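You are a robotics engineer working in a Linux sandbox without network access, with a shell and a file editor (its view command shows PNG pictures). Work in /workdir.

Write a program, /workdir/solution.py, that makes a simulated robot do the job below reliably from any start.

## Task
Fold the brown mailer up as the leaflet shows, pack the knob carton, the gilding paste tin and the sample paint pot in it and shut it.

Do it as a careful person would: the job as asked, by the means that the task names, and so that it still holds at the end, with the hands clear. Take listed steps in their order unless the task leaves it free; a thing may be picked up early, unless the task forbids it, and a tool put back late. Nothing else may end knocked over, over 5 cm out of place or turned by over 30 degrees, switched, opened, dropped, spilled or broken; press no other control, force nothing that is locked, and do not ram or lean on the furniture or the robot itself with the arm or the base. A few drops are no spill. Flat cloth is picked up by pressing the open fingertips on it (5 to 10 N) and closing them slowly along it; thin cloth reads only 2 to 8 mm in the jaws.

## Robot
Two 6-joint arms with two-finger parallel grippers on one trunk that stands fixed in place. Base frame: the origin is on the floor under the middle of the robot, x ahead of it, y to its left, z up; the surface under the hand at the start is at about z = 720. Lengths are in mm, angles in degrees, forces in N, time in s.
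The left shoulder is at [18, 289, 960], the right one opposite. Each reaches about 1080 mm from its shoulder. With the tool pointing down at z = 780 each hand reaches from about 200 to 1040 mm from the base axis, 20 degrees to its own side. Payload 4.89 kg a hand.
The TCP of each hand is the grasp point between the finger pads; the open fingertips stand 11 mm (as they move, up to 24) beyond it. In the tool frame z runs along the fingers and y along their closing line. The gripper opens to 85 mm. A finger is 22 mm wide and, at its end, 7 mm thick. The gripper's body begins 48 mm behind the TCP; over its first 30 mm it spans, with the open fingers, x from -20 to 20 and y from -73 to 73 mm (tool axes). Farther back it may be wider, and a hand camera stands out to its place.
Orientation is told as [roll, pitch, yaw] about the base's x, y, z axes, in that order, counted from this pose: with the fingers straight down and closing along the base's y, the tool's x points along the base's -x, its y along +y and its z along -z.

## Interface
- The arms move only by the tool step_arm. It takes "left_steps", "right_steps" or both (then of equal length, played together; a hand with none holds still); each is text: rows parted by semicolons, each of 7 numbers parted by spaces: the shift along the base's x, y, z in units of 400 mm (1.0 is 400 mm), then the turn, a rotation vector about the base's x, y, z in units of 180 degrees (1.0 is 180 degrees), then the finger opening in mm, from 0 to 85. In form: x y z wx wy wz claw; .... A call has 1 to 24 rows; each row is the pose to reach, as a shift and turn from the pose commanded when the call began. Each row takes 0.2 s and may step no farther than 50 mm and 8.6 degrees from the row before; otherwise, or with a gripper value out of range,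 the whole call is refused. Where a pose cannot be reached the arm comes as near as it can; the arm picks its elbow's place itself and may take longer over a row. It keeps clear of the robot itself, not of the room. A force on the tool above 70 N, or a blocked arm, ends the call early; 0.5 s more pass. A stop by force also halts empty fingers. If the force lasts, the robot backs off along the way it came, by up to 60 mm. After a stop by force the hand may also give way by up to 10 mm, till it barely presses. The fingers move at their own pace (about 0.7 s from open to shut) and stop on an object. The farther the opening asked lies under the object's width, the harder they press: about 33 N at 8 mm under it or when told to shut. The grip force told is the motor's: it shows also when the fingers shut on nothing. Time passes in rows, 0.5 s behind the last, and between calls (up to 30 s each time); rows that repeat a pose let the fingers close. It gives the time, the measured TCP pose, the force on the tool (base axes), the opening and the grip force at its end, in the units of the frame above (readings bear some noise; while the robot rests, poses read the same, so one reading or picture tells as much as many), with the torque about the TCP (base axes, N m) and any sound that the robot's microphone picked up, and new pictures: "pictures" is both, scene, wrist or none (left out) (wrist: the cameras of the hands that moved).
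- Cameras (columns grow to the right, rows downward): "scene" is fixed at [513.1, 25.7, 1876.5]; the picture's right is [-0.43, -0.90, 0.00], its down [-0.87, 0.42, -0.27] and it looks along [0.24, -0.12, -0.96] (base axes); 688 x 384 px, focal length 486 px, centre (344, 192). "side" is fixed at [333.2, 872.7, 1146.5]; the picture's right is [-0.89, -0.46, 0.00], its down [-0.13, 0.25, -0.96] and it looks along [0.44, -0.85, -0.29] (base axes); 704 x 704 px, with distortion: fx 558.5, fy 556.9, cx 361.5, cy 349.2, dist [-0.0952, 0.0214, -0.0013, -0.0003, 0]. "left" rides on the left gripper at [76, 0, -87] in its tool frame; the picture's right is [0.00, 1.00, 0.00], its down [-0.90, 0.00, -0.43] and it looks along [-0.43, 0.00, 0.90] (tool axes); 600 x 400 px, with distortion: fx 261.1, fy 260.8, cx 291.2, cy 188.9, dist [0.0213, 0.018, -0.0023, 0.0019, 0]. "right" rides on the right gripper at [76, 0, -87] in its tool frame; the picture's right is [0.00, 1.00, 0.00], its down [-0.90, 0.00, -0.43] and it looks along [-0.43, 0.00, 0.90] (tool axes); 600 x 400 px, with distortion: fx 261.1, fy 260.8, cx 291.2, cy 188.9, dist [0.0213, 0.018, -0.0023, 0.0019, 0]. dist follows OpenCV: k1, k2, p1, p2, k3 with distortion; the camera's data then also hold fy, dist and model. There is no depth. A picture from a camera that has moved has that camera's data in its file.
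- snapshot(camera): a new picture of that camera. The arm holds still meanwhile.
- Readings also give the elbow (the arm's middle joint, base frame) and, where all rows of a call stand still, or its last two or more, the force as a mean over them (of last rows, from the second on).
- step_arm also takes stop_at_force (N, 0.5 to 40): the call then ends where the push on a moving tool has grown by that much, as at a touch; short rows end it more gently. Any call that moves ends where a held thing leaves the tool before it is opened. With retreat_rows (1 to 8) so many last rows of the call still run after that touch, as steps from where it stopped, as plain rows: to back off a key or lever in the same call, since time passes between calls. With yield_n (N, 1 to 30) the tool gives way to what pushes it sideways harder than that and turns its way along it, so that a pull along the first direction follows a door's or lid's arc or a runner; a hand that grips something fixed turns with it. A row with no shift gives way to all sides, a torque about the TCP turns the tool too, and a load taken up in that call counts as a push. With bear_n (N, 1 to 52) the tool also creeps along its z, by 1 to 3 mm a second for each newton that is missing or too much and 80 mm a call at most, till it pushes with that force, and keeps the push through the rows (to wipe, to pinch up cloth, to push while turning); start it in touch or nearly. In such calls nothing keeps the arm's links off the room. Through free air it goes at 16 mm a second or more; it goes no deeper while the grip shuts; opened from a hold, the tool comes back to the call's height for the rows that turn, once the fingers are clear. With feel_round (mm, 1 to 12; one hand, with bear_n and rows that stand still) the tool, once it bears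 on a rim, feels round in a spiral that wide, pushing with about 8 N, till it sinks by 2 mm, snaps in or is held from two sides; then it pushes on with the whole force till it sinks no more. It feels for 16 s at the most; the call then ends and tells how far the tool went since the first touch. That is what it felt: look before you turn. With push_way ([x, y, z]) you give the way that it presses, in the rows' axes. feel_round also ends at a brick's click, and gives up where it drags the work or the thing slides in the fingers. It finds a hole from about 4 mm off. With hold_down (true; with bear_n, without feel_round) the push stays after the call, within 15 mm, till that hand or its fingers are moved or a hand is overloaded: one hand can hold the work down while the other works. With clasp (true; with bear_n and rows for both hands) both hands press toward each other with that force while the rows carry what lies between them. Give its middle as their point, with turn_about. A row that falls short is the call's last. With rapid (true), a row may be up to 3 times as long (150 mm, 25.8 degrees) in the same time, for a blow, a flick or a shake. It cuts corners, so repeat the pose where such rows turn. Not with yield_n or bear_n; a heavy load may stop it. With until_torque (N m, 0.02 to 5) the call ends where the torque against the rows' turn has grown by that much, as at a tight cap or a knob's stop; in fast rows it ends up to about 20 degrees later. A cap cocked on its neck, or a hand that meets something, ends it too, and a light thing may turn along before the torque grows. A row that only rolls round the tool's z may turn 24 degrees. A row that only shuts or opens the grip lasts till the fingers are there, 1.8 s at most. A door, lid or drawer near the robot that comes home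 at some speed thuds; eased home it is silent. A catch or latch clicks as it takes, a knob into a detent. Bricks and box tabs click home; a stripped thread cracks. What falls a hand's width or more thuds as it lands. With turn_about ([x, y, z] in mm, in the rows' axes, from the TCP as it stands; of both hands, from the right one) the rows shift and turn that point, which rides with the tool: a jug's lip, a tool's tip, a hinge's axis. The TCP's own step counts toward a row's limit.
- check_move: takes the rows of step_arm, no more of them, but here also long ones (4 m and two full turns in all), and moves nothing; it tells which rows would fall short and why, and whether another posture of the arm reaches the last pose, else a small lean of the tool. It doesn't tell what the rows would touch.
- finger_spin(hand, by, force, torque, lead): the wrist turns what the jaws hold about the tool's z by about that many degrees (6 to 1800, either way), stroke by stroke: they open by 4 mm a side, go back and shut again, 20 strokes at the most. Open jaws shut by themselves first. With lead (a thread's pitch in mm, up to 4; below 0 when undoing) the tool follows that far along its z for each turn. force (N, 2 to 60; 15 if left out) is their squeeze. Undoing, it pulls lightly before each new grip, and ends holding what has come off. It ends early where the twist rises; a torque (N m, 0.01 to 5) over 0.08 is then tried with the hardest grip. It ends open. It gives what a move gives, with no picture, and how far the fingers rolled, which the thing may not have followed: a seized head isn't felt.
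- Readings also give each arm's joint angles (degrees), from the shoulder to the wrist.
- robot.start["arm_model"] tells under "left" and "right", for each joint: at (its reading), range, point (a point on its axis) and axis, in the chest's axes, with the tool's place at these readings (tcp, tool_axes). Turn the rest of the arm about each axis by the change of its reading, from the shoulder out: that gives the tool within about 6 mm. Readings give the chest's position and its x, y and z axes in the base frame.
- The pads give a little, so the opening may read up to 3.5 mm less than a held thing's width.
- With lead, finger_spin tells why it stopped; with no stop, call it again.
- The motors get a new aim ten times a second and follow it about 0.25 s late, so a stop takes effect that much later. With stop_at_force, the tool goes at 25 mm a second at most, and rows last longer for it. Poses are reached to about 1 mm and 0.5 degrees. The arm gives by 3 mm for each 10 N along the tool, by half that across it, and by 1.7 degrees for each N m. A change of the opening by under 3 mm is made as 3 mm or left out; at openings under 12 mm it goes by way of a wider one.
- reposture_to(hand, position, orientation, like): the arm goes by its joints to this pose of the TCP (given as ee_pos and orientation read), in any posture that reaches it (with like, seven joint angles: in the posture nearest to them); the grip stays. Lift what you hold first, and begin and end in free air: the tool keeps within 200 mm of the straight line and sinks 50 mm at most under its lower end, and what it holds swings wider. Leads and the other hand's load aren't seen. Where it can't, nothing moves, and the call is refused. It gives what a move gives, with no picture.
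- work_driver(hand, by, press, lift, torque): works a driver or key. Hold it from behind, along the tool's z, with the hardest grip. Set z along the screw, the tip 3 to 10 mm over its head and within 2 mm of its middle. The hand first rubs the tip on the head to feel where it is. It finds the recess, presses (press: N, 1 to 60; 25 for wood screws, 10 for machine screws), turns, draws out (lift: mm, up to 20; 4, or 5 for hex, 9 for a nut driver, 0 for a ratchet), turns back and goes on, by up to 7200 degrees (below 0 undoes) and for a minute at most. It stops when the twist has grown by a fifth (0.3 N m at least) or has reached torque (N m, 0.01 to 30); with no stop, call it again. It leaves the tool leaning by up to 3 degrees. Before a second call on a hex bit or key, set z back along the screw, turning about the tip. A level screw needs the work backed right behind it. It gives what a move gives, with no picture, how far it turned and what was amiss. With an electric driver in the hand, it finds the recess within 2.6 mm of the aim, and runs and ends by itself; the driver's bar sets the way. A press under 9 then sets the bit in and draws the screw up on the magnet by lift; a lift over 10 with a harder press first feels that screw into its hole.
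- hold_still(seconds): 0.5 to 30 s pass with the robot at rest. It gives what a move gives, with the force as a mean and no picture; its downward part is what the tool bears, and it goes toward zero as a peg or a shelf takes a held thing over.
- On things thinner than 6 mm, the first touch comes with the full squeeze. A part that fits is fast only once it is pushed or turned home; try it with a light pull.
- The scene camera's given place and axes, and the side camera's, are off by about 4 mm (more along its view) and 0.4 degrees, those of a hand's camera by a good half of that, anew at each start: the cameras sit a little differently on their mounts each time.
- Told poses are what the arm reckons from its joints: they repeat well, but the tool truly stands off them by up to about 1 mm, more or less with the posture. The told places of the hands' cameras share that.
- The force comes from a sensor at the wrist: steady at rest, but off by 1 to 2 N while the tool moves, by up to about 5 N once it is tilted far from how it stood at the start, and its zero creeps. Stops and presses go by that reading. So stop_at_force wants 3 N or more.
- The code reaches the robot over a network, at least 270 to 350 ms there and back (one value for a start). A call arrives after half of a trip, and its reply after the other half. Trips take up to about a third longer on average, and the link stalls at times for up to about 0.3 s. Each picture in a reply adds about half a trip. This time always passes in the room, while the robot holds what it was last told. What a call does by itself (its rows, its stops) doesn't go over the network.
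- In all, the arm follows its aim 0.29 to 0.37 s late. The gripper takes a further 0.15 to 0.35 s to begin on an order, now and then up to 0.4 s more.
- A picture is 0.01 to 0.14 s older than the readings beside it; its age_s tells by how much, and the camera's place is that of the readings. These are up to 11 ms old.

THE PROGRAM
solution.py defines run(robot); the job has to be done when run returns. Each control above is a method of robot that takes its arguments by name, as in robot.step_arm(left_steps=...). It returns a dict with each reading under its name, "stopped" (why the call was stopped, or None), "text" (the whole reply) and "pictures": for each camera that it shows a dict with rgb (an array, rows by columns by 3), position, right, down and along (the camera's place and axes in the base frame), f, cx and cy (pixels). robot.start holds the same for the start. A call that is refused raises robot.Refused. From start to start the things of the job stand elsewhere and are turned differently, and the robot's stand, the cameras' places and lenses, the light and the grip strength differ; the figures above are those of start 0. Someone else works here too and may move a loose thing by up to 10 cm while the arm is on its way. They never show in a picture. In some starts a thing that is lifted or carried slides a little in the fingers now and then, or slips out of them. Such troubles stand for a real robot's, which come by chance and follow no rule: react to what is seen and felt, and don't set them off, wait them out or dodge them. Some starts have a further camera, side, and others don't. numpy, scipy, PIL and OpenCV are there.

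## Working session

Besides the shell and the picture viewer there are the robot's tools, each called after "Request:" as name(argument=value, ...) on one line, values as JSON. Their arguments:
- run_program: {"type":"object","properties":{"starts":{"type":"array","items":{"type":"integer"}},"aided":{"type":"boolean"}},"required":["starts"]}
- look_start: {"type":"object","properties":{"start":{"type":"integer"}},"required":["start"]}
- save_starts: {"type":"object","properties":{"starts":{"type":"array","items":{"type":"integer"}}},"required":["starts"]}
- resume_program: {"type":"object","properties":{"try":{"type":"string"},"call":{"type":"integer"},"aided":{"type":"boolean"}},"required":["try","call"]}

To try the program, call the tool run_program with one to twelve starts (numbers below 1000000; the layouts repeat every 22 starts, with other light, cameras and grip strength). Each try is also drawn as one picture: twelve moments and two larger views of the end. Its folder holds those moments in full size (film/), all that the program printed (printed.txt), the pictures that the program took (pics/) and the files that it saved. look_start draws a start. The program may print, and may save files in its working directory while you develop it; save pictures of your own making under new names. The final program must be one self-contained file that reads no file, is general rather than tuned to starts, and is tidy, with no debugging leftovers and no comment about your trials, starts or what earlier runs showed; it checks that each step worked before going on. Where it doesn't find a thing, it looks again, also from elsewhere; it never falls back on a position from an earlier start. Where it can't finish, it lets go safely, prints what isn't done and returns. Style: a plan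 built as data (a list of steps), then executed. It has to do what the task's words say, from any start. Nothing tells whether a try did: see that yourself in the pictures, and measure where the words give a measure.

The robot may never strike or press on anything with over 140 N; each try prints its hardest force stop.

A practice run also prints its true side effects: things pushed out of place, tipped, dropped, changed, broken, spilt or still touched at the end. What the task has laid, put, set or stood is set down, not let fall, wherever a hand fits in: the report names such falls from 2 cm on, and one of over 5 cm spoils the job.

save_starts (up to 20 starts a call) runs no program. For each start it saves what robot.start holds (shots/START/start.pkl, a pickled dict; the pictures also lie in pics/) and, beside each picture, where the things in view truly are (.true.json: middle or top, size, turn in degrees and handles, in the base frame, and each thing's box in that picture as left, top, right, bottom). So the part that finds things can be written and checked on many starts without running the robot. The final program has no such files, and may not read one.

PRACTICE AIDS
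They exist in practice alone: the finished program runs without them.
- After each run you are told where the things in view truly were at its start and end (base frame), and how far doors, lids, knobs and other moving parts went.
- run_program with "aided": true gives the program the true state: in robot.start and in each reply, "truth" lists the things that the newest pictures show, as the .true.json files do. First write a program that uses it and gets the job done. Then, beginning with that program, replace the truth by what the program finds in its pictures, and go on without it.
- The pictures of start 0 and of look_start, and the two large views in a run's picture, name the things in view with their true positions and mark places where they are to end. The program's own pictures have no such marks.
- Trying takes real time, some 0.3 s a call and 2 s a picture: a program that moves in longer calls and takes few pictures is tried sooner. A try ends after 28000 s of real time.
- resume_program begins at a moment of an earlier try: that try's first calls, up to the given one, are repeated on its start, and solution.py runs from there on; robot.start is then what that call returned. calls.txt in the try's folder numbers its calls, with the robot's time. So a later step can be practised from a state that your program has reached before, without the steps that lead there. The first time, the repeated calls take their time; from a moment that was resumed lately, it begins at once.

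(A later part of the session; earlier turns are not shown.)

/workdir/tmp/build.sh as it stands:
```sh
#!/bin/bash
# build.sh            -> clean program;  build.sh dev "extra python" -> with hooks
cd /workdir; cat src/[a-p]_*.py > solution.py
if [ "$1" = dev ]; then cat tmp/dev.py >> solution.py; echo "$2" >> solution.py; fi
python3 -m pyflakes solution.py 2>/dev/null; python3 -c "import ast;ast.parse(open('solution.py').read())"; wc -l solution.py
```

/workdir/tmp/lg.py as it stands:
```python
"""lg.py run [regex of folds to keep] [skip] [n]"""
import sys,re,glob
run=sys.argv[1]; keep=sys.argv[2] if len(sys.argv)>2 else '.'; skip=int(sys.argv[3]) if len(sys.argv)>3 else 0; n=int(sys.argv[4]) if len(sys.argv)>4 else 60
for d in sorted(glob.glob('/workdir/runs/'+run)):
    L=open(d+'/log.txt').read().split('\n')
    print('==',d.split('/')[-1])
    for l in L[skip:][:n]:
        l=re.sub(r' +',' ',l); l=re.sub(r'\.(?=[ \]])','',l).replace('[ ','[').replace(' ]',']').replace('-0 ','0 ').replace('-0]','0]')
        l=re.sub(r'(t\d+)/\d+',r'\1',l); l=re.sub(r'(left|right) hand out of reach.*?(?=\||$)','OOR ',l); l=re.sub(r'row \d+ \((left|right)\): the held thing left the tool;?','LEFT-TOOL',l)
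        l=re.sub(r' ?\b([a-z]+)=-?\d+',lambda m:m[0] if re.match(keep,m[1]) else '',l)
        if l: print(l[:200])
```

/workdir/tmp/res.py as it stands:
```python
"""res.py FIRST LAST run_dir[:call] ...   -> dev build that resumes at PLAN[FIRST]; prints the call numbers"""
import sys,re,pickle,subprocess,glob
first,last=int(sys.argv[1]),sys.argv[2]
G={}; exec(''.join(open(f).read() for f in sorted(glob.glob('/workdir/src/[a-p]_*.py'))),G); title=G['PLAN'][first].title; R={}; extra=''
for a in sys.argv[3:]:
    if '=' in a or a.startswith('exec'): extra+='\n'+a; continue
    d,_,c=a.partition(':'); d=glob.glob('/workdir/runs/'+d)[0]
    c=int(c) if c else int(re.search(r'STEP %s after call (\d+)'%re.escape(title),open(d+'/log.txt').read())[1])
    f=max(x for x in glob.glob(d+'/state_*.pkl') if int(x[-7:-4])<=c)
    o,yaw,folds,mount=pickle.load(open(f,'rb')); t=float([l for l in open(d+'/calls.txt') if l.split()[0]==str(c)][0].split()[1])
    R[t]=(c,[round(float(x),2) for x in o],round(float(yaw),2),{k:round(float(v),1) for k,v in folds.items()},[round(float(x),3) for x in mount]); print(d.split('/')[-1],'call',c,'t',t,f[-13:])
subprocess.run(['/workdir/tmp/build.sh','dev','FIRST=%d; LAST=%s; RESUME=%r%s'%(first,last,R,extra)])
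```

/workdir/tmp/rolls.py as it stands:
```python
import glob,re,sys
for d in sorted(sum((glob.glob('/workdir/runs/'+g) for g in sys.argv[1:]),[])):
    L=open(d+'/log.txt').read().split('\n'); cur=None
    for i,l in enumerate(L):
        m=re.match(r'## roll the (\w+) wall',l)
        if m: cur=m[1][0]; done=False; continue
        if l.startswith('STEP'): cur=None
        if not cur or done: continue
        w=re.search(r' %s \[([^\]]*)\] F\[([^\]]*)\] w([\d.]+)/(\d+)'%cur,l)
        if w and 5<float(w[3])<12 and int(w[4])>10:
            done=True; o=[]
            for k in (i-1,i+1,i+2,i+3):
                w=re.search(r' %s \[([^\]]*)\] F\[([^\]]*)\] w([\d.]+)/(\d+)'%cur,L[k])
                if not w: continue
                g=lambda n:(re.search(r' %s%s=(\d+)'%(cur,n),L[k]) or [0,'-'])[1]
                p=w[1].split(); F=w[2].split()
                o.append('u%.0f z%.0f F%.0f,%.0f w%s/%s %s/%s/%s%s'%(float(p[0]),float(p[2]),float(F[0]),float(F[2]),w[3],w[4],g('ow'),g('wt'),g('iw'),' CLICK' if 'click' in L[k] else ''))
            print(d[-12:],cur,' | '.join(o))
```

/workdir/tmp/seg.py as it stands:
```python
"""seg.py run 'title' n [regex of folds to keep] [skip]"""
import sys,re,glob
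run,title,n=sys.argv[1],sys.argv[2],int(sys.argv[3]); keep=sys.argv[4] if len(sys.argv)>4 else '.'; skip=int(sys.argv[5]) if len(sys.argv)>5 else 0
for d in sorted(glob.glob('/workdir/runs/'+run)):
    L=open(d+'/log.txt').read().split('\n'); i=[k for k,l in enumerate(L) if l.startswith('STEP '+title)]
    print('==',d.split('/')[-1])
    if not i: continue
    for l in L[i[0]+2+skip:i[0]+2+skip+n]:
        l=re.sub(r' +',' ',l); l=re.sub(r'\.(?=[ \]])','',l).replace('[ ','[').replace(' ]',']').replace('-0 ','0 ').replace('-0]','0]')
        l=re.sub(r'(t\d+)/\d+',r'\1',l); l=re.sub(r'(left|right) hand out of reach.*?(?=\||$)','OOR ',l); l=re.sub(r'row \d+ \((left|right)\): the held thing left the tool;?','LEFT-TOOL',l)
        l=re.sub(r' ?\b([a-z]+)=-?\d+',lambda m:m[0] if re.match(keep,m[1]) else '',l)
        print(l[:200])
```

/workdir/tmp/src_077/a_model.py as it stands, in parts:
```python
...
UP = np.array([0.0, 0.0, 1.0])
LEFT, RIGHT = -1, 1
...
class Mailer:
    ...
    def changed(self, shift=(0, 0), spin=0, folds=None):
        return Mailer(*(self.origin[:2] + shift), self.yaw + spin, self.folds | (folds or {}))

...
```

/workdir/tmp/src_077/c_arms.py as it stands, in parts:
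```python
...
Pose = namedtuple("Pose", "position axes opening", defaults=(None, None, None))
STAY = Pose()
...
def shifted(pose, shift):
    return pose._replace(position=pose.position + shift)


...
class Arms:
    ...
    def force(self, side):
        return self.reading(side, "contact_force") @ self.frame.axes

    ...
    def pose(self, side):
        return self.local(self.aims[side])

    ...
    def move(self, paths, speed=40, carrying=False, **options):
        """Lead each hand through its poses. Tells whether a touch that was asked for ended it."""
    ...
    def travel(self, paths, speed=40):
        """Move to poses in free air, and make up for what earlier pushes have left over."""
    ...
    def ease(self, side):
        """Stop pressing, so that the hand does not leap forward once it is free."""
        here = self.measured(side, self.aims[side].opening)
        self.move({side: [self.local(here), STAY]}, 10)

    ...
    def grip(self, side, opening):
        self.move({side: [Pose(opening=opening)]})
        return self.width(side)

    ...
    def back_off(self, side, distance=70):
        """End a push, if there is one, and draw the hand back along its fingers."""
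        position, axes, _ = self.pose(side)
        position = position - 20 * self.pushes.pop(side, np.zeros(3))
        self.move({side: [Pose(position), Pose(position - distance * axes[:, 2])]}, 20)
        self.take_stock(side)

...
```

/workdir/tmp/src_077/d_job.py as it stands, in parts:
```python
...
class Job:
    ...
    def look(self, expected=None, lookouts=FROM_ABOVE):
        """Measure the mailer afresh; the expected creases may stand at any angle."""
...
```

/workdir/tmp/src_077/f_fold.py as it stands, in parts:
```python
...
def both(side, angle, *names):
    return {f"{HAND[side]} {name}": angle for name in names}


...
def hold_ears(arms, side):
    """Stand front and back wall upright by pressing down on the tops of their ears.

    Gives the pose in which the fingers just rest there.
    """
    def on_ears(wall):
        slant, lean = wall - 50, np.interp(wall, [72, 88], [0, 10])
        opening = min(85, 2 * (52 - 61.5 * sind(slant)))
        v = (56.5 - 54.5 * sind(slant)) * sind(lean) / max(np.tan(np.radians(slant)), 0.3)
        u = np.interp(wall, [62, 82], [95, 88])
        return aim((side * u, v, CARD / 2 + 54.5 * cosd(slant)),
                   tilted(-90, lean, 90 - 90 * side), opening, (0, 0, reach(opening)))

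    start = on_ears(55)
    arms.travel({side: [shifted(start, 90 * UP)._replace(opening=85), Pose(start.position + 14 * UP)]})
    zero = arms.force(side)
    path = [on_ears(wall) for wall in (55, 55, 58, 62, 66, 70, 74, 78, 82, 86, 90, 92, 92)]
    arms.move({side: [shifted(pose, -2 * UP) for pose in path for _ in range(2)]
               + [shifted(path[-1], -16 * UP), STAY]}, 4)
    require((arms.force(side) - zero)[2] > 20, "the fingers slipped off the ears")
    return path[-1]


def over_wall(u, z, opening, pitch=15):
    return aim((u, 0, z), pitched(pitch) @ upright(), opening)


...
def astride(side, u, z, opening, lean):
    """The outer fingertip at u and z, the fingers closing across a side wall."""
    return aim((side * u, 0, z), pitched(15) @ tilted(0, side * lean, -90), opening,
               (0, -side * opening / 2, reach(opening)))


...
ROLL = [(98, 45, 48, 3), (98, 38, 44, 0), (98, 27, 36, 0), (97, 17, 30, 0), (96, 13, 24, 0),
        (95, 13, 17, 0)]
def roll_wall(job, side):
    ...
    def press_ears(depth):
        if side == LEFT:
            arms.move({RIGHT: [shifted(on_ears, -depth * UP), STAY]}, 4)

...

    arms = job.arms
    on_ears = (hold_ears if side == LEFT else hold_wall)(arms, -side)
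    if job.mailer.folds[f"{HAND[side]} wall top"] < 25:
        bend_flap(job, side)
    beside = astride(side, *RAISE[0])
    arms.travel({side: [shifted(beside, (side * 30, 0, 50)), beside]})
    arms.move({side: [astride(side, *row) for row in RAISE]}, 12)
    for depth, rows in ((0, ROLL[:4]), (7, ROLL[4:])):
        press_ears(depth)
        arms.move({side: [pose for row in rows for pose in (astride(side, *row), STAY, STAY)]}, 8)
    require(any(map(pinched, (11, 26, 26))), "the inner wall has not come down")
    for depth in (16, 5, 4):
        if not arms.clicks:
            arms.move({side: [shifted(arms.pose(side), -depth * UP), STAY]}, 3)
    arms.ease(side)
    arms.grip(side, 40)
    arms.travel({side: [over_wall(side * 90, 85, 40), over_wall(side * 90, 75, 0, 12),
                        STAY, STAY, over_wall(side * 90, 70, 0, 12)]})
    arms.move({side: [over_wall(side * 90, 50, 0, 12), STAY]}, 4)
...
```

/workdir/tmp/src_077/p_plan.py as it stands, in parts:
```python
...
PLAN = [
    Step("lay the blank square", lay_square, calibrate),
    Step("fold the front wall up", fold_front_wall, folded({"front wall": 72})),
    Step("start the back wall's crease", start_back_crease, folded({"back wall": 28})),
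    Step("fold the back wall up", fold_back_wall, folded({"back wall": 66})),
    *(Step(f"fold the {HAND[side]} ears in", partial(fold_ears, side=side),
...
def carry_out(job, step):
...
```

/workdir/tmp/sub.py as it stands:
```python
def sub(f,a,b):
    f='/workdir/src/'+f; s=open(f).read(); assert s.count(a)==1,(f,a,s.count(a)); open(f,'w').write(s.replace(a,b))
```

```bash
cd /workdir; python3 tmp/rolls.py '077_*' | cut -c5-210 | grep ' l '; python3 tmp/seg.py "077_start130" 'roll the left wall in' 26 | cut -c1-170 | sed 's/ rfe=.*riw=[0-9]*//'
```

```text
start123 l u-87 z39 F5,6 w19.9/19 89/81/86 | u-89 z37 F2,2 w9.2/24 90/70/110 | u-89 z34 F-4,35 w9.2/23 90/70/110 | u-89 z29 F-4,35 w9.5/24 90/72/108
start127 l u-84 z38 F5,5 w20.5/12 89/82/85 | u-89 z38 F1,5 w9.3/27 90/69/111 | u-89 z33 F-4,31 w9.3/28 90/70/110 | u-89 z29 F-4,32 w9.3/27 90/70/110
start130 l u-85 z37 F3,5 w22.8/14 89/88/77 | u-91 z38 F-5,8 w9.7/21 90/70/110 | u-91 z31 F-8,31 w9.1/22 90/70/110 | u-91 z29 F-9,37 w9.7/22 90/70/110
start130 l u-86 z36 F4,-0 w17.3/2 89/73/99 | u-91 z36 F-0,-0 w9.1/24 90/69/111 | u-90 z34 F-5,34 w9.1/24 90/70/110 | u-90 z30 F-5,35 w9.1/24 90/70/110
start130 l u-86 z34 F4,-0 w17.3/2 89/73/99 | u-90 z35 F0,0 w9.1/24 90/69/111 | u-90 z33 F-4,33 w9.1/24 90/70/110 | u-90 z29 F-5,35 w9.1/24 90/70/110
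start131 l u-85 z39 F5,7 w21.1/13 89/84/82 | u-90 z39 F1,7 w9.3/30 90/71/109 | u-90 z36 F-2,38 w9.3/30 90/83/97 CLICK | u-90 z37 F-1,0 w9.3/30 90/84/96
start132 l u-86 z36 F-5,4 w17.3/3 90/74/98 | u-89 z36 F1,1 w9.1/41 90/73/107 | u-89 z36 F-5,39 w9.1/42 90/75/106 | u-89 z34 F-6,47 w9.1/42 90/82/99 CLICK
start134 l u-88 z38 F3,6 w19.5/19 89/80/88 | u-92 z35 F-3,-0 w9.1/23 90/69/111 | u-91 z33 F-8,32 w9.6/23 90/70/110 | u-92 z29 F-9,34 w9.6/23 90/70/110
start134 l u-85 z35 F5,-2 w17.7/2 89/73/99 | u-90 z36 F-1,-1 w9.6/23 90/69/111 | u-90 z33 F-5,31 w9.1/23 90/70/110 | u-90 z29 F-5,32 w9.6/23 90/70/110
== 077_start130
150 t379 r [93.8 -0.4 81.1] F[0 0 1] w84.7/0 | [-1.6 -1.6] 0.2 fw=64.0 bw=57.9 liw=20 RF:64 RB:56
151 t384 r [88.4 1.9 69.6] F[1 1 7] w32.5/0 | [-1.6 -1.6] 0.2 fw=91.9 bw=87.1 liw=20 RB:87 RF:92
152 t388 r [87.4 1.8 60.7] F[0 1 27] w27.6/5 | [-1.6 -1.6] 0.2 fw=92.4 bw=92.4 l=-2 liw=20 RB:91 RF:92
153 t393 l [-220.7 -0.6 34.8] F[0 1 0] w0.0/17 | [-1.5 -1.6] 0.3 fw=92.4 bw=92.4 low=45 liw=20 RB:91 RF:92
154 t397 l [-118.1 -3.3 66.8] F[-4 1 -1] w0.0/14 | [-1.5 -1.5] 0.2 lfe=90 lbe=90 low=89 liw=20 RB:91 RF:92 LF:91 LB:90
155 t403 l [-73.5 -5.5 88.8] F[-3 0 6] w0.0/15 | [-1.2 -1.2] -0.1 lfe=90 lbe=90 low=90 lwt=64 liw=31 lw=-3 RB:91 RF:92 LF:92 LB:91
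156 t408 l [-159.7 -5 99.8] F[0 0 -1] w0.0/18 | [-1.2 -1.2] -0.1 lfe=89 low=50 lwt=33 liw=23 RB:91 RF:92 LF:92
157 t410 l [-184.5 -7.7 59.4] F[-1 1 -1] w48.5/0 | [-1.2 -1.2] -0.1 lfe=89 lbe=88 low=50 lwt=33 liw=23 RB:91 RF:92 LF:92 LB:91
158 t415 l [-79.2 -6.5 73.2] F[-2 -2 3] w48.8/1 | [-1.2 -1.2] -0.1 lfe=90 lbe=90 low=88 lwt=57 liw=45 RB:91 RF:92 LF:92 LB:91
159 t416 r [88.3 0.9 67.2] F[1 1 5] w23.6/0 | [-1.2 -1.2] -0.1 lfe=89 lbe=89 low=89 lwt=59 liw=45 RB:84 RF:86 LF:86 LB:85
160 t421 l [-81.3 -5.1 39.1] F[1 0 2] w30.4/0 | [-1.2 -1.2] -0.1 lfe=90 lbe=90 low=89 lwt=98 liw=58 LF:86 LB:85 RB:84 RF:86
161 t422 r [88.2 1.1 61.9] F[1 2 10] w25.6/0 | [-1.2 -1.2] -0.1 lfe=90 lbe=90 low=89 lwt=98 liw=58 LF:90 LB:90 RB:90 RF:90
162 t424 l [-85 -5.3 37] F[3 -1 5] w22.8/14 | [-1.2 -1.2] -0.1 lfe=90 lbe=90 low=89 lwt=88 liw=77 LF:90 LB:90 RB:90 RF:90
163 t427 l [-91 -5.3 37.6] F[-2 -2 6] w9.7/20 | [-0.5 -1.2] -0.1 lfe=90 lbe=90 low=90 lwt=70 liw=111 LF:91 LB:90 RB:90 RF:90
164 t428 l [-90.8 -5.3 37.5] F[-5 -2 8] w9.7/21 | [-0.5 -1.2] -0.1 lfe=90 lbe=90 low=90 lwt=70 liw=110 LF:91 LB:90 RB:90 RF:90
165 t430 l [-90.7 -4.5 31.4] F[-8 -6 31] w9.1/22 | [-0.5 -1.2] -0.1 lfe=90 lbe=90 low=90 lwt=70 liw=110 LF:91 LB:90 RB:90 RF:90
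166 t432 l [-90.8 -3.9 29] F[-9 -5 37] w9.7/22 | [-0.5 -1.2] -0.1 lfe=90 lbe=90 low=90 lwt=70 liw=110 LF:91 LB:90 RB:90 RF:90
167 t434 l [-90.8 -3.9 28.9] F[-10 -7 45] w9.7/21 | [-0.5 -1.2] -0.1 lfe=90 lbe=90 low=90 lwt=70 liw=110 LF:91 LB:90 RB:90 RF:90
168 t435 l [-90.9 -3.8 28.9] F[-1 -3 4] w9.7/22 | [-0.5 -0.9] -0.4 lfe=90 lbe=90 low=90 lwt=70 liw=110 LF:90 LB:90 RB:90 RF:90
169 t437 l [-90.8 -3.9 29] F[0 0 0] w40.9/0 | [-0.5 -0.9] -0.4 lfe=90 lbe=90 low=89 lwt=69 liw=94 LF:90 LB:90 RB:90 RF:90
170 t439 l [-90.4 -3.8 92.4] F[0 0 1] w0.0/16 | [-0.5 -0.9] -0.4 lfe=88 lbe=88 low=51 lwt=54 liw=64 RB:91 RF:91 LF:91 LB:92
171 t442 l [-89.6 -4.2 85.7] F[-5 -2 31] w0.0/14 | [-0.5 -0.9] -0.4 lfe=89 lbe=89 low=50 lwt=53 liw=68 RB:91 RF:91 LF:91 LB:92
172 t443 l [-89.4 -15.6 121.2] F[0 0 0] w0.0/16 | [-0.5 -0.9] -0.4 lfe=88 low=50 lwt=53 liw=65 RB:91 RF:91 LF:91
173 t446 r [88.5 0.8 75.5] F[1 1 0] w21.3/0 LEFT-TOOL | [-0.5 -1.6] -0.4 lfe=88 lbe=85 low=49 lwt=52 liw=61 RB:61 RF:67 LF:68 LB:59
174 t447 r [88.6 -0.1 75.9] F[0 1 0] w21.3/0 | [-0.5 -1.6] -0.4 lfe=88 lbe=85 low=49 lwt=52 liw=61 RF:67 RB:61 LF:68 LB:59
175 t449 r [87.9 -12.8 144.5] F[0 1 1] w21.3/0 | [-0.5 -1.6] -0.4 lfe=88 lbe=85 low=49 lwt=52 liw=61 LF:68 LB:59 RF:67 RB:61
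```

```bash
cd /workdir; python3 tmp/seg.py "077_start134" 'roll the left wall in' 24 | cut -c1-170 | sed 's/ rfe=.*riw=[0-9]*//'
```

```text
== 077_start134
137 t367 r [94.2 0.6 80.4] F[0 -1 0] w85.3/0 | [0.5 -0.1] -0.0 fw=64.4 bw=61.7 liw=18 RF:64 RB:61
138 t373 r [88.4 0.9 69.3] F[1 0 12] w25.5/0 | [0.5 -0.1] -0.0 fw=92.4 bw=92.2 l=-2 liw=18 RB:92 RF:92
139 t376 r [88.1 1.7 61] F[0 0 27] w28.1/4 | [0.5 -0.1] -0.0 fw=92.4 bw=92.4 l=-2 liw=18 RB:92 RF:92
140 t380 l [-220.2 -0.4 34.5] F[0 -1 -3] w0.0/19 | [0.5 -0.1] -0.1 fw=92.4 bw=92.4 low=43 liw=18 RB:92 RF:92
141 t384 l [-118.1 -3.6 67.3] F[-2 1 -3] w0.0/14 | [0.4 0.1] 0.0 lfe=89 lbe=89 low=87 liw=18 RB:92 RF:91 LF:92 LB:91
142 t390 l [-74.3 -6.3 88.8] F[-4 0 6] w0.0/18 | [0.4 0.1] 0.0 lfe=90 lbe=90 low=90 lwt=64 liw=30 lw=-2 RB:92 RF:91 LF:92 LB:91
143 t394 l [-160.3 -4.7 100] F[1 0 -3] w0.0/19 | [0.4 0.1] 0.0 lfe=90 low=90 lwt=42 liw=23 lw=-3 RB:92 RF:91 LF:92
144 t397 l [-184.3 -7.6 59.2] F[2 0 -5] w47.6/0 | [0.5 0] -0.0 bw=91.7 lfe=90 lbe=90 low=90 lwt=40 RB:92 RF:91 LF:92 LB:91
145 t401 l [-79.8 -6.9 73.7] F[-1 -1 3] w48.4/1 | [0.4 0.1] 0.0 lfe=90 lbe=90 low=90 lwt=58 liw=42 RB:92 RF:91 LF:92 LB:91
146 t404 r [88.9 0.7 67.2] F[1 0 5] w23.9/0 | [0.4 0.1] 0.0 lfe=90 lbe=90 low=90 lwt=61 liw=41 RB:86 RF:85 LF:86 LB:85
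147 t408 l [-81.8 -5.5 39] F[0 -1 0] w30.7/0 | [0.4 0.1] 0.0 lfe=89 lbe=89 low=89 lwt=98 liw=59 LF:86 LB:85 RB:86 RF:85
148 t410 r [88.5 1.1 62.3] F[1 1 9] w25.2/0 | [0.4 0.1] 0.0 lfe=90 lbe=90 low=89 lwt=98 liw=59 LF:90 LB:90 RB:91 RF:89
149 t413 l [-85 -5.6 37.7] F[5 -1 3] w23.1/12 | [-0.9 -0.2] -0.3 lfe=90 lbe=90 low=89 lwt=89 liw=75 LF:91 LB:90 RB:90 RF:90
150 t415 l [-88.2 -5.7 38] F[3 -1 6] w19.5/20 | [-2.6 0.2] -0.6 lfe=90 lbe=90 low=89 lwt=81 liw=87 LF:90 LB:90 RB:90 RF:90
151 t416 l [-88.3 -5.7 38.1] F[3 -1 6] w19.5/19 | [-2.6 0.2] -0.6 lfe=90 lbe=90 low=89 lwt=80 liw=88 LF:90 LB:90 RB:90 RF:90
152 t419 l [-91.5 -5.8 34.9] F[-3 0 -1] w9.6/13 | [-1.3 -0.1] -0.3 lfe=90 lbe=90 low=90 lwt=69 liw=111 LF:90 LB:90 RB:90 RF:90
153 t420 l [-91.5 -6.1 34.8] F[-3 -1 0] w9.1/23 | [-1.3 -0.1] -0.3 lfe=90 lbe=90 low=90 lwt=69 liw=111 LF:90 LB:90 RB:90 RF:90
154 t423 l [-91.1 -5.7 32.6] F[-8 -6 32] w9.6/23 | [-1.3 -0.1] -0.3 lfe=90 lbe=90 low=90 lwt=70 liw=110 LF:90 LB:90 RB:90 RF:90
155 t424 l [-91.5 -4.8 28.9] F[-9 -6 34] w9.6/23 | [-1.3 -0.1] -0.3 lfe=90 lbe=90 low=90 lwt=70 liw=110 LF:90 LB:90 RB:90 RF:90
156 t426 l [-91.4 -4.7 28.6] F[-10 -9 45] w9.6/23 | [-1.3 -0.1] -0.3 lfe=90 lbe=90 low=90 lwt=70 liw=110 LF:90 LB:90 RB:90 RF:90
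157 t428 l [-91.6 -4.3 28.6] F[2 -2 2] w9.6/24 | [-1.3 -0.1] -0.3 lfe=90 lbe=90 low=90 lwt=70 liw=110 LF:91 LB:90 RB:90 RF:90
158 t429 l [-91.3 -4 27.9] F[1 1 -1] w40.3/0 | [-1.3 -0.1] -0.3 lfe=90 lbe=90 low=89 lwt=70 liw=94 LF:91 LB:90 RB:90 RF:90
159 t432 l [-90.6 -4.6 92.4] F[0 -1 -1] w0.0/16 | [-1.3 -0.1] -0.3 lfe=88 lbe=88 low=52 lwt=54 liw=63 RB:91 RF:91 LF:92 LB:91
160 t434 l [-89.4 -4.1 85.5] F[-4 -6 31] w0.0/13 | [-1.3 -0.1] -0.3 lfe=89 lbe=88 low=52 lwt=51 liw=70 RB:91 RF:91 LF:92 LB:91
```

```bash
cd /workdir; cat > tmp/x1.py <<'E'
def AFTER(job):
    arms, side = job.arms, LEFT
    arms.aims[LEFT]=arms.aims[LEFT]._replace(opening=30); arms.aims[RIGHT]=arms.aims[RIGHT]._replace(opening=21.7)
    arms.move({RIGHT: [shifted(arms.pose(RIGHT), -2*UP), STAY]}, 4)
    for row in ROLL[4:]: arms.move({side: [astride(side, *row), STAY, STAY]}, 8)
    arms.move({side: [astride(side, 95, 13, 11, 0)] * 4 + [astride(side, 90, 13, 0, 0)]}, 8); arms.grip(side,0)
    for depth in (16, 5, 4):
        if not arms.clicks: arms.move({side: [shifted(arms.pose(side), -depth * UP), STAY]}, 3)
    arms.ease(side); arms.grip(side, 40)
E
python3 tmp/res.py 8 8 077_start130:160 "exec('''$(cat tmp/x1.py)''')"
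```

```text
1450 solution.py
077_start130 call 160 t 420.6 state_149.pkl
```

Request:
resume_program(try="077_start130", call=160, aided=true)

```text
start 130: the program ran to its end; ended at 435 s after 8 calls; force stops 0; side effects: order box right back ear is still touched; order box right front ear is still touched; picture: runs/078_start130/film.png
truly, at the start (base frame, mm): brown mailer middle [760.0, -118.0, 721.0], turned -158.0 degrees; knob carton middle [660.0, -438.0, 743.0], turned -113.0 degrees; brown mailer inside top [762.0, -122.0, 723.0], turned -158.0 degrees; gilding paste tin middle [738.0, -471.0, 739.0], turned -113.0 degrees; sample paint pot middle [816.0, -504.0, 745.0], turned -113.0 degrees; brown mailer front wall middle [729.0, -39.0, 721.0], turned to 0.0 degrees (shut 90.0, open 0.0); brown mailer right front ear middle [622.0, -83.0, 721.0], turned to -0.0 degrees (shut 90.0, open 0.0); brown mailer left front ear middle [836.0, 2.0, 721.0], turned to -0.0 degrees (shut 90.0, open 0.0); brown mailer right outer wall middle [646.0, -164.0, 721.0], turned to -0.0 degrees (shut 90.0, open 0.0); brown mailer right wall top middle [616.0, -176.0, 721.0], turned to 0.0 degrees (shut 90.0, open 0.0); brown mailer left outer wall middle [874.0, -73.0, 721.0], turned to -0.0 degrees (shut 90.0, open 0.0); brown mailer right inner wall middle [587.0, -187.0, 721.0], turned to 0.0 degrees (shut 90.0, open 0.0); brown mailer left wall top middle [904.0, -61.0, 721.0], turned to 0.0 degrees (shut 90.0, open 0.0); brown mailer left inner wall middle [934.0, -50.0, 721.0], turned to 0.0 degrees (shut 90.0, open 0.0); brown mailer back wall middle [792.0, -198.0, 721.0], turned to -0.0 degrees (shut 90.0, open 0.0); brown mailer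 right back ear middle [684.0, -239.0, 721.0], turned to 0.0 degrees (shut 90.0, open 0.0)
truly, at the end (base frame, mm): brown mailer middle [539.0, 0.0, 721.0], turned -89.0 degrees; knob carton middle [660.0, -438.0, 743.0], turned -113.0 degrees; brown mailer inside top [543.0, 0.0, 723.0], turned -89.0 degrees; gilding paste tin middle [738.0, -471.0, 739.0], turned -113.0 degrees; sample paint pot middle [816.0, -504.0, 745.0], turned -113.0 degrees; brown mailer left outer wall middle [538.0, 94.0, 751.0], turned to 89.6 degrees (shut 90.0, open 0.0); brown mailer left inner wall middle [538.0, 86.0, 752.0], turned to 97.6 degrees (shut 90.0, open 0.0); brown mailer left front ear middle [506.0, 90.0, 750.0], turned to 89.5 degrees (shut 90.0, open 0.0); brown mailer left wall top middle [538.0, 90.0, 780.0], turned to 81.6 degrees (shut 90.0, open 0.0); brown mailer left back ear middle [570.0, 90.0, 749.0], turned to 89.5 degrees (shut 90.0, open 0.0); brown mailer right back ear middle [572.0, -90.0, 749.0], turned to 89.9 degrees (shut 90.0, open 0.0); brown mailer right front ear middle [507.0, -90.0, 750.0], turned to 89.3 degrees (shut 90.0, open 0.0); brown mailer right outer wall middle [540.0, -114.0, 742.0], turned to 43.8 degrees (shut 90.0, open 0.0); brown mailer right wall top middle [540.0, -138.0, 764.0], turned to 0.2 degrees (shut 90.0, open 0.0); brown mailer right inner wall middle [541.0, -153.0, 792.0], turned to 18.8 degrees (shut 90.0, open 0.0); brown mailer right lid wing middle [598.0, -103.0, 835.0], turned to -0.3 degrees (shut 90.0, open 0.0)
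truly, parts that move: brown mailer front wall turns from 90 (shut) to 0 (open) degrees: 0 at the start, 0 to 131.5 on the way, 92.4 at the end; brown mailer right front ear turns from 90 (shut) to 0 (open) degrees: -0 at the start, -0 to 165 on the way, 89.3 at the end; brown mailer left front ear turns from 90 (shut) to 0 (open) degrees: -0 at the start, -0 to 164.3 on the way, 89.5 at the end; brown mailer right outer wall turns from 90 (shut) to 0 (open) degrees: -0 at the start, -0 to 92.3 on the way, 43.8 at the end; brown mailer right wall top turns from 90 (shut) to 0 (open) degrees: 0 at the start, -0.8 to 7.1 on the way, 0.2 at the end; brown mailer left outer wall turns from 90 (shut) to 0 (open) degrees: -0 at the start, -0.1 to 93.2 on the way, 89.6 at the end; brown mailer right inner wall turns from 90 (shut) to 0 (open) degrees: 0 at the start, 0 to 48.6 on the way, 18.8 at the end; brown mailer left wall top turns from 90 (shut) to 0 (open) degrees: 0 at the start, -1.2 to 97.7 on the way, 81.6 at the end
The mailer is folded, packed and shut.
sim 434 real 864 calls 168
```

```bash
cd /workdir; python3 tmp/lg.py '078_start130' | cut -c1-170 | sed 's/ rfe=.*riw=[0-9]*//'
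```

```text
== 078_start130
## The mailer is folded, packed and shut.
161 t422 r [88.2 0.7 67.3] F[2 1 8] w23.6/0 | [-1.2 -1.2] -0.1 lfe=89 lbe=89 low=89 lwt=98 liw=58 LF:86 LB:85 RB:84 RF:86
162 t424 l [-83.4 -5.2 36.6] F[3 0 4] w25.6/3 | [-1.2 -1.2] -0.1 lfe=89 lbe=89 low=89 lwt=96 liw=65 LF:86 LB:85 RB:84 RF:86
163 t426 l [-85.5 -5.5 37] F[2 -1 6] w22.8/15 | [-1.5 -1.2] -0.1 lfe=89 lbe=89 low=89 lwt=88 liw=77 LF:87 LB:87 RB:87 RF:87
164 t428 l [-90.9 -5.5 37.2] F[-2 -1 6] w9.7/19 | [-0.5 -1.2] -0.1 lfe=90 lbe=90 low=90 lwt=71 liw=109 LF:88 LB:89 RB:89 RF:87
165 t429 l [-90.8 -5.5 37.1] F[-3 -1 5] w9.1/19 | [-0.5 -1.2] -0.1 lfe=90 lbe=90 low=90 lwt=71 liw=109 LF:88 LB:89 RB:89 RF:87
166 t431 l [-90.7 -4.7 30.4] F[-4 -3 28] w9.7/20 heard: click, click | [-0.5 -1.2] -0.1 lfe=90 lbe=90 low=90 lwt=81 liw=99 LF:88 LB:89 RB:89 R
167 t433 l [-90.8 -4.7 30.2] F[0 0 3] w9.1/19 | [-0.5 -1.2] -0.1 lfe=90 lbe=90 low=90 lwt=82 liw=99 LF:88 LB:89 RB:89 RF:87
168 t434 l [-91.1 -4.3 29.6] F[0 0 0] w40.5/0 | [-0.5 -1.2] -0.1 lfe=90 lbe=90 low=90 lwt=82 liw=98 LF:88 LB:89 RB:89 RF:87
```

```bash
cd /workdir; python3 - <<'E'
import sys; sys.path.insert(0,'tmp')
from sub import sub
sub('f_fold.py','''    for depth, rows in ((0, ROLL[:4]), (7, ROLL[4:])):
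        press_ears(depth)
        arms.move({side: [pose for row in rows for pose in (astride(side, *row), STAY, STAY)]}, 8)
''','''    press_ears(0)
    arms.move({side: [pose for row in ROLL for pose in (astride(side, *row), STAY, STAY)]}, 8)
''')
E
grep -n "^2[1-4][0-9] \|^##\|LOOK" runs/077_start130/log.txt | tail -52 | head -42 | cut -d: -f2- | cut -c1-200 | sed 's/ rfe=.*riw=[0-9]*//; s/  */ /g; s/\. / /g'
```

```text
 LOOK look c131 [540 -0.1] -89.3 share 0.91 fw=64.9 bw=58.8 lfe=96 lbe=88
## raise the left flap
 LOOK look c149 [540.2 -0.5] -89.3 share 0.91 fw=64.7 bw=59.1 lfe=97 lbe=88 low=44 lwt=10 liw=10
## roll the left wall in
 LOOK look c179 [540 -1.2] -90.2 share 0.88 fw=69.5 bw=60.9 lfe=97 lbe=89 low=52 lwt=46 liw=35
## check failed: not folded far enough: left outer wall, front wall, back wall
## roll the left wall in
 LOOK look c205 [539.9 -1.7] -90.9 share 0.88 fw=71.3 bw=64.6 lfe=98 lbe=90 low=52 lwt=47 liw=36
## check failed: not folded far enough: left outer wall, front wall, back wall
## roll the left wall in
210 t544/1072 l [-82.2 -6.5 71.4] F[-11 2 1.] w50.0/5 | [-0.3 -1.9] 0.3 lfe=89 lbe=89 low=81 lwt=41 liw=72 RB:91 RF:92 LF:91 LB:90
211 t546/1078 r [87.9 0.6 67.4] F[2 1 5.] w22.8/0 | [ 2.7 -2.2] -0.0 lfe=89 lbe=89 low=83 lwt=46 liw=66 RB:85 LF:86 RF:85 LB:86
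212 t550/1089 l [-82.1 -5.9 39 ] F[0 0 1.] w30.4/0 | [ 2.7 -2.2] -0.0 lfe=89 lbe=89 low=88 lwt=73 liw=88 LF:86 LB:86 RB:85 RF:85
213 t551/1093 r [87.4 0.8 62.1] F[ 1 1 10.] w24.9/0 | [ 2.7 -2.2] -0.0 lfe=90 lbe=90 low=88 lwt=73 liw=88 LF:90 LB:90 RB:90 RF:90
214 t553/1099 l [-85.5 -6 34.5] F[ 4 1 -0.] w17.3/2 | [ 2 -2.6] -0.0 lfe=90 lbe=90 low=89 lwt=73 liw=99 LF:90 LB:90 RB:90 RF:90
215 t555/1105 l [-90.4 -5.8 34.8] F[1 1 0.] w9.1/24 | [-0.3 -2.3] -0.0 lfe=90 lbe=90 low=90 lwt=69 liw=111 LF:90 LB:90 RB:90 RF:91
216 t557/1108 l [-90.5 -6 34.8] F[0 1 0.] w9.1/24 | [-0.3 -2.3] -0.0 lfe=90 lbe=90 low=90 lwt=69 liw=111 LF:90 LB:90 RB:90 RF:91
217 t559/1114 l [-90.3 -5.7 33 ] F[-4 -7 33.] w9.1/24 | [-0.3 -2.3] -0.0 lfe=90 lbe=90 low=90 lwt=70 liw=110 LF:90 LB:90 RB:90 RF:91
218 t560/1119 l [-90.4 -5.1 29.4] F[-5 -7 35.] w9.1/24 | [-0.3 -2.3] -0.0 lfe=90 lbe=90 low=90 lwt=70 liw=110 LF:90 LB:90 RB:90 RF:91
219 t562/1124 l [-90.4 -5.1 29 ] F[-6 -7 44.] w9.1/24 | [-0.3 -2.3] -0.0 lfe=90 lbe=90 low=90 lwt=71 liw=110 LF:90 LB:90 RB:90 RF:91
220 t564/1129 l [-90.4 -5.1 29 ] F[0 0 3.] w9.1/24 | [-0.3 -2.3] -0.0 lfe=90 lbe=90 low=90 lwt=70 liw=110 LF:90 LB:90 RB:90 RF:91
221 t565/1133 l [-90.2 -5.2 28.2] F[ 0 -0 1.] w40.5/0 | [-0.3 -2.3] -0.0 lfe=90 lbe=90 low=90 lwt=70 liw=109 LF:90 LB:90 RB:90 RF:91
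222 t567/1138 l [-90.5 -4.6 92.1] F[-0 0 0.] w0.0/18 | [-0.3 -1.9] 0.3 lfe=90 lbe=90 low=90 lwt=70 liw=109 RB:91 RF:90 LF:90 LB:90
223 t570/1143 l [-90.1 -4.6 87.6] F[-5 -6 36.] w0.0/14 | [-0.3 -1.9] 0.3 lfe=90 lbe=90 low=90 lwt=71 liw=108 RB:91 RF:90 LF:90 LB:90
224 t571/1147 l [-89.7 -15.4 121.6] F[0 0 0.] w0.0/18 | [-0.3 -2.9] 0.3 lfe=90 low=90 lwt=71 liw=108 RB:90 RF:91 LF:90
225 t573/1152 r [87.7 -0.2 72.5] F[1 1 0.] w20.7/0 row 5 (right): the held thing left the tool; | [-0.6 -2.9] 0.3 lfe=90 low=90 lwt=71 liw=108 RB:90 RF:90 LF:90
226 t574/1153 r [87.5 -0.3 74.7] F[0 1 1.] w20.7/0 | [-0.6 -2.9] 0.3 lfe=90 low=90 lwt=71 liw=108 RB:90 RF:90 LF:90
227 t576/1156 r [ 88.2 -12.4 143.9] F[ 1 1 -0.] w20.7/0 | [-0.5 -3.3] -0.1 lfe=90 lbe=90 low=90 lwt=71 liw=108 LF:90 LB:90 RF:91
228 t580/1161 l [-260 -39.8 170 ] F[0 1 1.] w0.0/18 r [259.9 -40.3 169.7] F[-0 1 1.] w0.0/19 | [-0.6 -2.9] 0.3 lfe=90 low=90 lwt=71 liw=108 RF:90 LF:90 RB:90
229 t583/1164 r [ -0.7 -19.9 249.9] F[0 0 1.] w0.0/19 | [-0.3 -2.6] 0.4 fw=91.4 bw=91.4 lfe=90 lbe=90 low=90 lwt=71 liw=108 LF:90 LB:90
230 snapshot right
231 t586/1169 r [259.7 -40 170.5] F[0 0 0.] w0.0/19 | [-0.6 -2.9] 0.3 lfe=90 lbe=90 low=90 lwt=71 liw=108 RF:90 LF:90 LB:90
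 LOOK look c231 [537.7 -2 ] -90.7 share 0.96 fw=88.5 bw=90.4 lfe=98 lbe=90 low=91 lwt=47 liw=36
## check failed: the tabs have not clicked in
## roll the left wall in
232 t589/1175 r [ 94.3 8.4 122.5] F[1 1 3.] w85.1/1 row 13 (right): F passed its limit at 92 N ( | [-0.9 1 ] 0.8 fw=91.4 bw=91.4 lwt=71 rw=-2 RF:85 RB:86
## setback: a hand was stopped: stopped in row 13 (right hand): the force on the tool passed its limit at 92 N (the readings are from after the stop); the commanded pose is now the measured one
233 t591/1178 l [-260.5 -36.5 170 ] F[0 1 0.] w0.0/18 | [-0.9 0.6] 0.6 fw=82.6 bw=82.7 lwt=73 RB:81 RF:82
234 t592/1180 r [ 94.2 7.3 122.2] F[0 0 1.] w85.1/0 | [-0.9 0.6] 0.6 fw=82.6 bw=82.7 lwt=73 RB:81 RF:82
235 t594/1184 l [-260.4 -36.2 240.2] F[-0 1 -0.] w0.0/18 | [-0.9 0.6] 0.6 fw=82.6 bw=82.7 lwt=73 RB:81 RF:82
236 t596/1187 r [ 95.5 3.5 192.4] F[0 1 0.] w85.1/0 | [-0.9 0.6] 0.6 fw=82.6 bw=82.7 RB:81 RF:82
237 t600/1192 l [-260.3 -39.5 169.9] F[-0 0 1.] w0.0/17 r [260 -39.7 169.5] F[0 1 1.] w0.0/19 | [-0.7 0.3] 0.7 lfe=90 low=90 lwt=73 liw=106 RF:82 LF:82 RB:81
```

```bash
cd /workdir; python3 - <<'E'
import sys; sys.path.insert(0,'tmp')
from sub import sub
sub('f_fold.py','''    start = on_ears(55)
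    arms.travel({side: [shifted(start, 90 * UP)._replace(opening=85), Pose(start.position + 14 * UP)]})
    zero = arms.force(side)
    path = [on_ears(wall) for wall in (55, 55, 58, 62, 66, 70, 74, 78, 82, 86, 90, 92, 92)]
''','''    least = min(arms.frame.folds["front wall"], arms.frame.folds["back wall"]) - 6
    path = [on_ears(max(wall, least)) for wall in (55, 55, 58, 62, 66, 70, 74, 78, 82, 86, 90, 92, 92)]
    arms.travel({side: [shifted(path[0], height * UP) for height in (90, 14)]})
    zero = arms.force(side)
''')
sub('f_fold.py','''    arms.ease(side)
    arms.grip(side, 40)
    arms.travel({side: [over_wall(side * 90, 85, 40), over_wall(side * 90, 75, 0, 12),
                        STAY, STAY, over_wall(side * 90, 70, 0, 12)]})
    arms.move({side: [over_wall(side * 90, 50, 0, 12), STAY]}, 4)
    arms.back_off(side, 50)
''','''    arms.ease(side)
    if not arms.clicks:
        press_ears(18)
    arms.grip(side, 40)
    arms.travel({side: [over_wall(side * 90, 85, 40), over_wall(side * 90, 75, 0, 12),
                        STAY, STAY, over_wall(side * 90, 70, 0, 12)]})
    arms.move({side: [over_wall(side * 90, 50, 0, 12), STAY]}, 4)
    if not arms.clicks:
        press_ears(0)
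        arms.move({side: [over_wall(side * 90, 44, 0, 12), STAY]}, 3)
    arms.back_off(side, 50)
''')
E
cat > tmp/x1.py <<'E'
def AFTER(job):
    arms, side = job.arms, LEFT
    arms.aims[LEFT]=arms.aims[LEFT]._replace(opening=30); arms.aims[RIGHT]=arms.aims[RIGHT]._replace(opening=21.7)
    on_ears=arms.pose(RIGHT)
    def press_ears(depth): arms.move({RIGHT: [shifted(on_ears, -depth * UP), STAY]}, 4)
    for row in ROLL[4:]: arms.move({side: [astride(side, *row), STAY, STAY]}, 8)
    arms.move({side: [astride(side, 95, 13, 11, 0)] * 4 + [astride(side, 90, 13, 0, 0)]}, 8); arms.grip(side,0)
    press_ears(18)
    arms.grip(side, 40)
    arms.travel({side: [over_wall(side * 90, 85, 40), over_wall(side * 90, 75, 0, 12), STAY, STAY, over_wall(side * 90, 70, 0, 12)]})
    arms.move({side: [over_wall(side * 90, 50, 0, 12), STAY]}, 4)
    if not arms.clicks:
        press_ears(0)
        arms.move({side: [over_wall(side * 90, 44, 0, 12), STAY]}, 3)
    arms.back_off(side, 50); press_ears(-10); arms.back_off(RIGHT)
    job.look(both(side, 90, "outer wall") | {"front wall": 90, "back wall": 90})
    job.mailer=job.mailer.changed(folds={'left wall top':50})
    carry_out(job, PLAN0[8])
PLAN0=list(PLAN)
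E
python3 tmp/res.py 8 8 077_start130:160 "exec('''$(cat tmp/x1.py)''')"
```

```text
1464 solution.py
077_start130 call 160 t 420.6 state_149.pkl
```

Request:
resume_program(try="077_start130", call=160, aided=true)

```text
start 130: the program crashed; ended at 735 s after 126 calls; force stops 0; side effects: none; picture: runs/079_start130/film.png
truly, at the start (base frame, mm): brown mailer middle [760.0, -118.0, 721.0], turned -158.0 degrees; knob carton middle [660.0, -438.0, 743.0], turned -113.0 degrees; brown mailer inside top [762.0, -122.0, 723.0], turned -158.0 degrees; gilding paste tin middle [738.0, -471.0, 739.0], turned -113.0 degrees; sample paint pot middle [816.0, -504.0, 745.0], turned -113.0 degrees; brown mailer front wall middle [729.0, -39.0, 721.0], turned to 0.0 degrees (shut 90.0, open 0.0); brown mailer right front ear middle [622.0, -83.0, 721.0], turned to -0.0 degrees (shut 90.0, open 0.0); brown mailer left front ear middle [836.0, 2.0, 721.0], turned to -0.0 degrees (shut 90.0, open 0.0); brown mailer right outer wall middle [646.0, -164.0, 721.0], turned to -0.0 degrees (shut 90.0, open 0.0); brown mailer right wall top middle [616.0, -176.0, 721.0], turned to 0.0 degrees (shut 90.0, open 0.0); brown mailer left outer wall middle [874.0, -73.0, 721.0], turned to -0.0 degrees (shut 90.0, open 0.0); brown mailer right inner wall middle [587.0, -187.0, 721.0], turned to 0.0 degrees (shut 90.0, open 0.0); brown mailer left wall top middle [904.0, -61.0, 721.0], turned to 0.0 degrees (shut 90.0, open 0.0); brown mailer left inner wall middle [934.0, -50.0, 721.0], turned to 0.0 degrees (shut 90.0, open 0.0); brown mailer back wall middle [792.0, -198.0, 721.0], turned to -0.0 degrees (shut 90.0, open 0.0); brown mailer right back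 ear middle [684.0, -239.0, 721.0], turned to 0.0 degrees (shut 90.0, open 0.0)
truly, at the end (base frame, mm): brown mailer middle [542.0, -5.0, 721.0], turned -89.0 degrees; knob carton middle [660.0, -438.0, 743.0], turned -113.0 degrees; brown mailer inside top [546.0, -5.0, 723.0], turned -89.0 degrees; gilding paste tin middle [738.0, -471.0, 739.0], turned -113.0 degrees; sample paint pot middle [816.0, -504.0, 745.0], turned -113.0 degrees; brown mailer right inner wall middle [544.0, -170.0, 781.0], turned to 18.8 degrees (shut 90.0, open 0.0); brown mailer right wall top middle [544.0, -150.0, 756.0], turned to 0.2 degrees (shut 90.0, open 0.0); brown mailer left lid wing middle [598.0, 98.0, 835.0], turned to -1.3 degrees (shut 90.0, open 0.0); brown mailer right lid wing middle [600.0, -108.0, 835.0], turned to -0.3 degrees (shut 90.0, open 0.0); brown mailer left wall top middle [541.0, 85.0, 779.0], turned to 92.1 degrees (shut 90.0, open 0.0); brown mailer right outer wall middle [544.0, -123.0, 738.0], turned to 34.1 degrees (shut 90.0, open 0.0); brown mailer right front ear middle [512.0, -98.0, 749.0], turned to 84.8 degrees (shut 90.0, open 0.0); brown mailer left outer wall middle [541.0, 88.0, 751.0], turned to 89.5 degrees (shut 90.0, open 0.0); brown mailer left front ear middle [510.0, 84.0, 749.0], turned to 89.5 degrees (shut 90.0, open 0.0); brown mailer left inner wall middle [541.0, 81.0, 751.0], turned to 87.2 degrees (shut 90.0, open 0.0); brown mailer right back ear middle [575.0, -97.0, 749.0], turned to 85.3 degrees (shut 90.0, open 0.0)
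truly, parts that move: brown mailer front wall turns from 90 (shut) to 0 (open) degrees: 0 at the start, 0 to 91.4 on the way, 90 at the end; brown mailer right front ear turns from 90 (shut) to 0 (open) degrees: -0 at the start, -0 to 90.9 on the way, 84.8 at the end; brown mailer left front ear turns from 90 (shut) to 0 (open) degrees: -0 at the start, -0 to 90.1 on the way, 89.5 at the end; brown mailer right outer wall turns from 90 (shut) to 0 (open) degrees: -0 at the start, -0 to 44.7 on the way, 34.1 at the end; brown mailer right wall top turns from 90 (shut) to 0 (open) degrees: 0 at the start, 0 to 0.2 on the way, 0.2 at the end; brown mailer left outer wall turns from 90 (shut) to 0 (open) degrees: -0 at the start, -0 to 90.5 on the way, 89.5 at the end; brown mailer right inner wall turns from 90 (shut) to 0 (open) degrees: 0 at the start, 0 to 18.8 on the way, 18.8 at the end; brown mailer left wall top turns from 90 (shut) to 0 (open) degrees: 0 at the start, 0 to 97.7 on the way, 92.1 at the end
The mailer is folded, packed and shut.
roll the left wall in
  check failed: the tabs have not clicked in
roll the left wall in
  check failed: the tabs have not clicked in
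roll the left wall in
  check failed: the tabs have not clicked in
roll the left wall in
  check failed: the tabs have not clicked in
Traceback (most recent call last):
  File "solution.py", line 1442, in run
    spy=_Spy(robot); _run(spy); AFTER(_JOB); _print('sim %.0f real %.0f calls %d'%(spy.time,_time.time()-_T0,spy.n))
                                ~~~~~^^^^^^
  File "<string>", line 18, in AFTER
  File "solution.py", line 1437, in carry_out
    _carry(job,step)
    ~~~~~~^^^^^^^^^^
  File "solution.py", line 1348, in carry_out
    raise Setback(f"{TRIES} tries did not do it")
<run_path>.Setback: 4 tries did not do it
```

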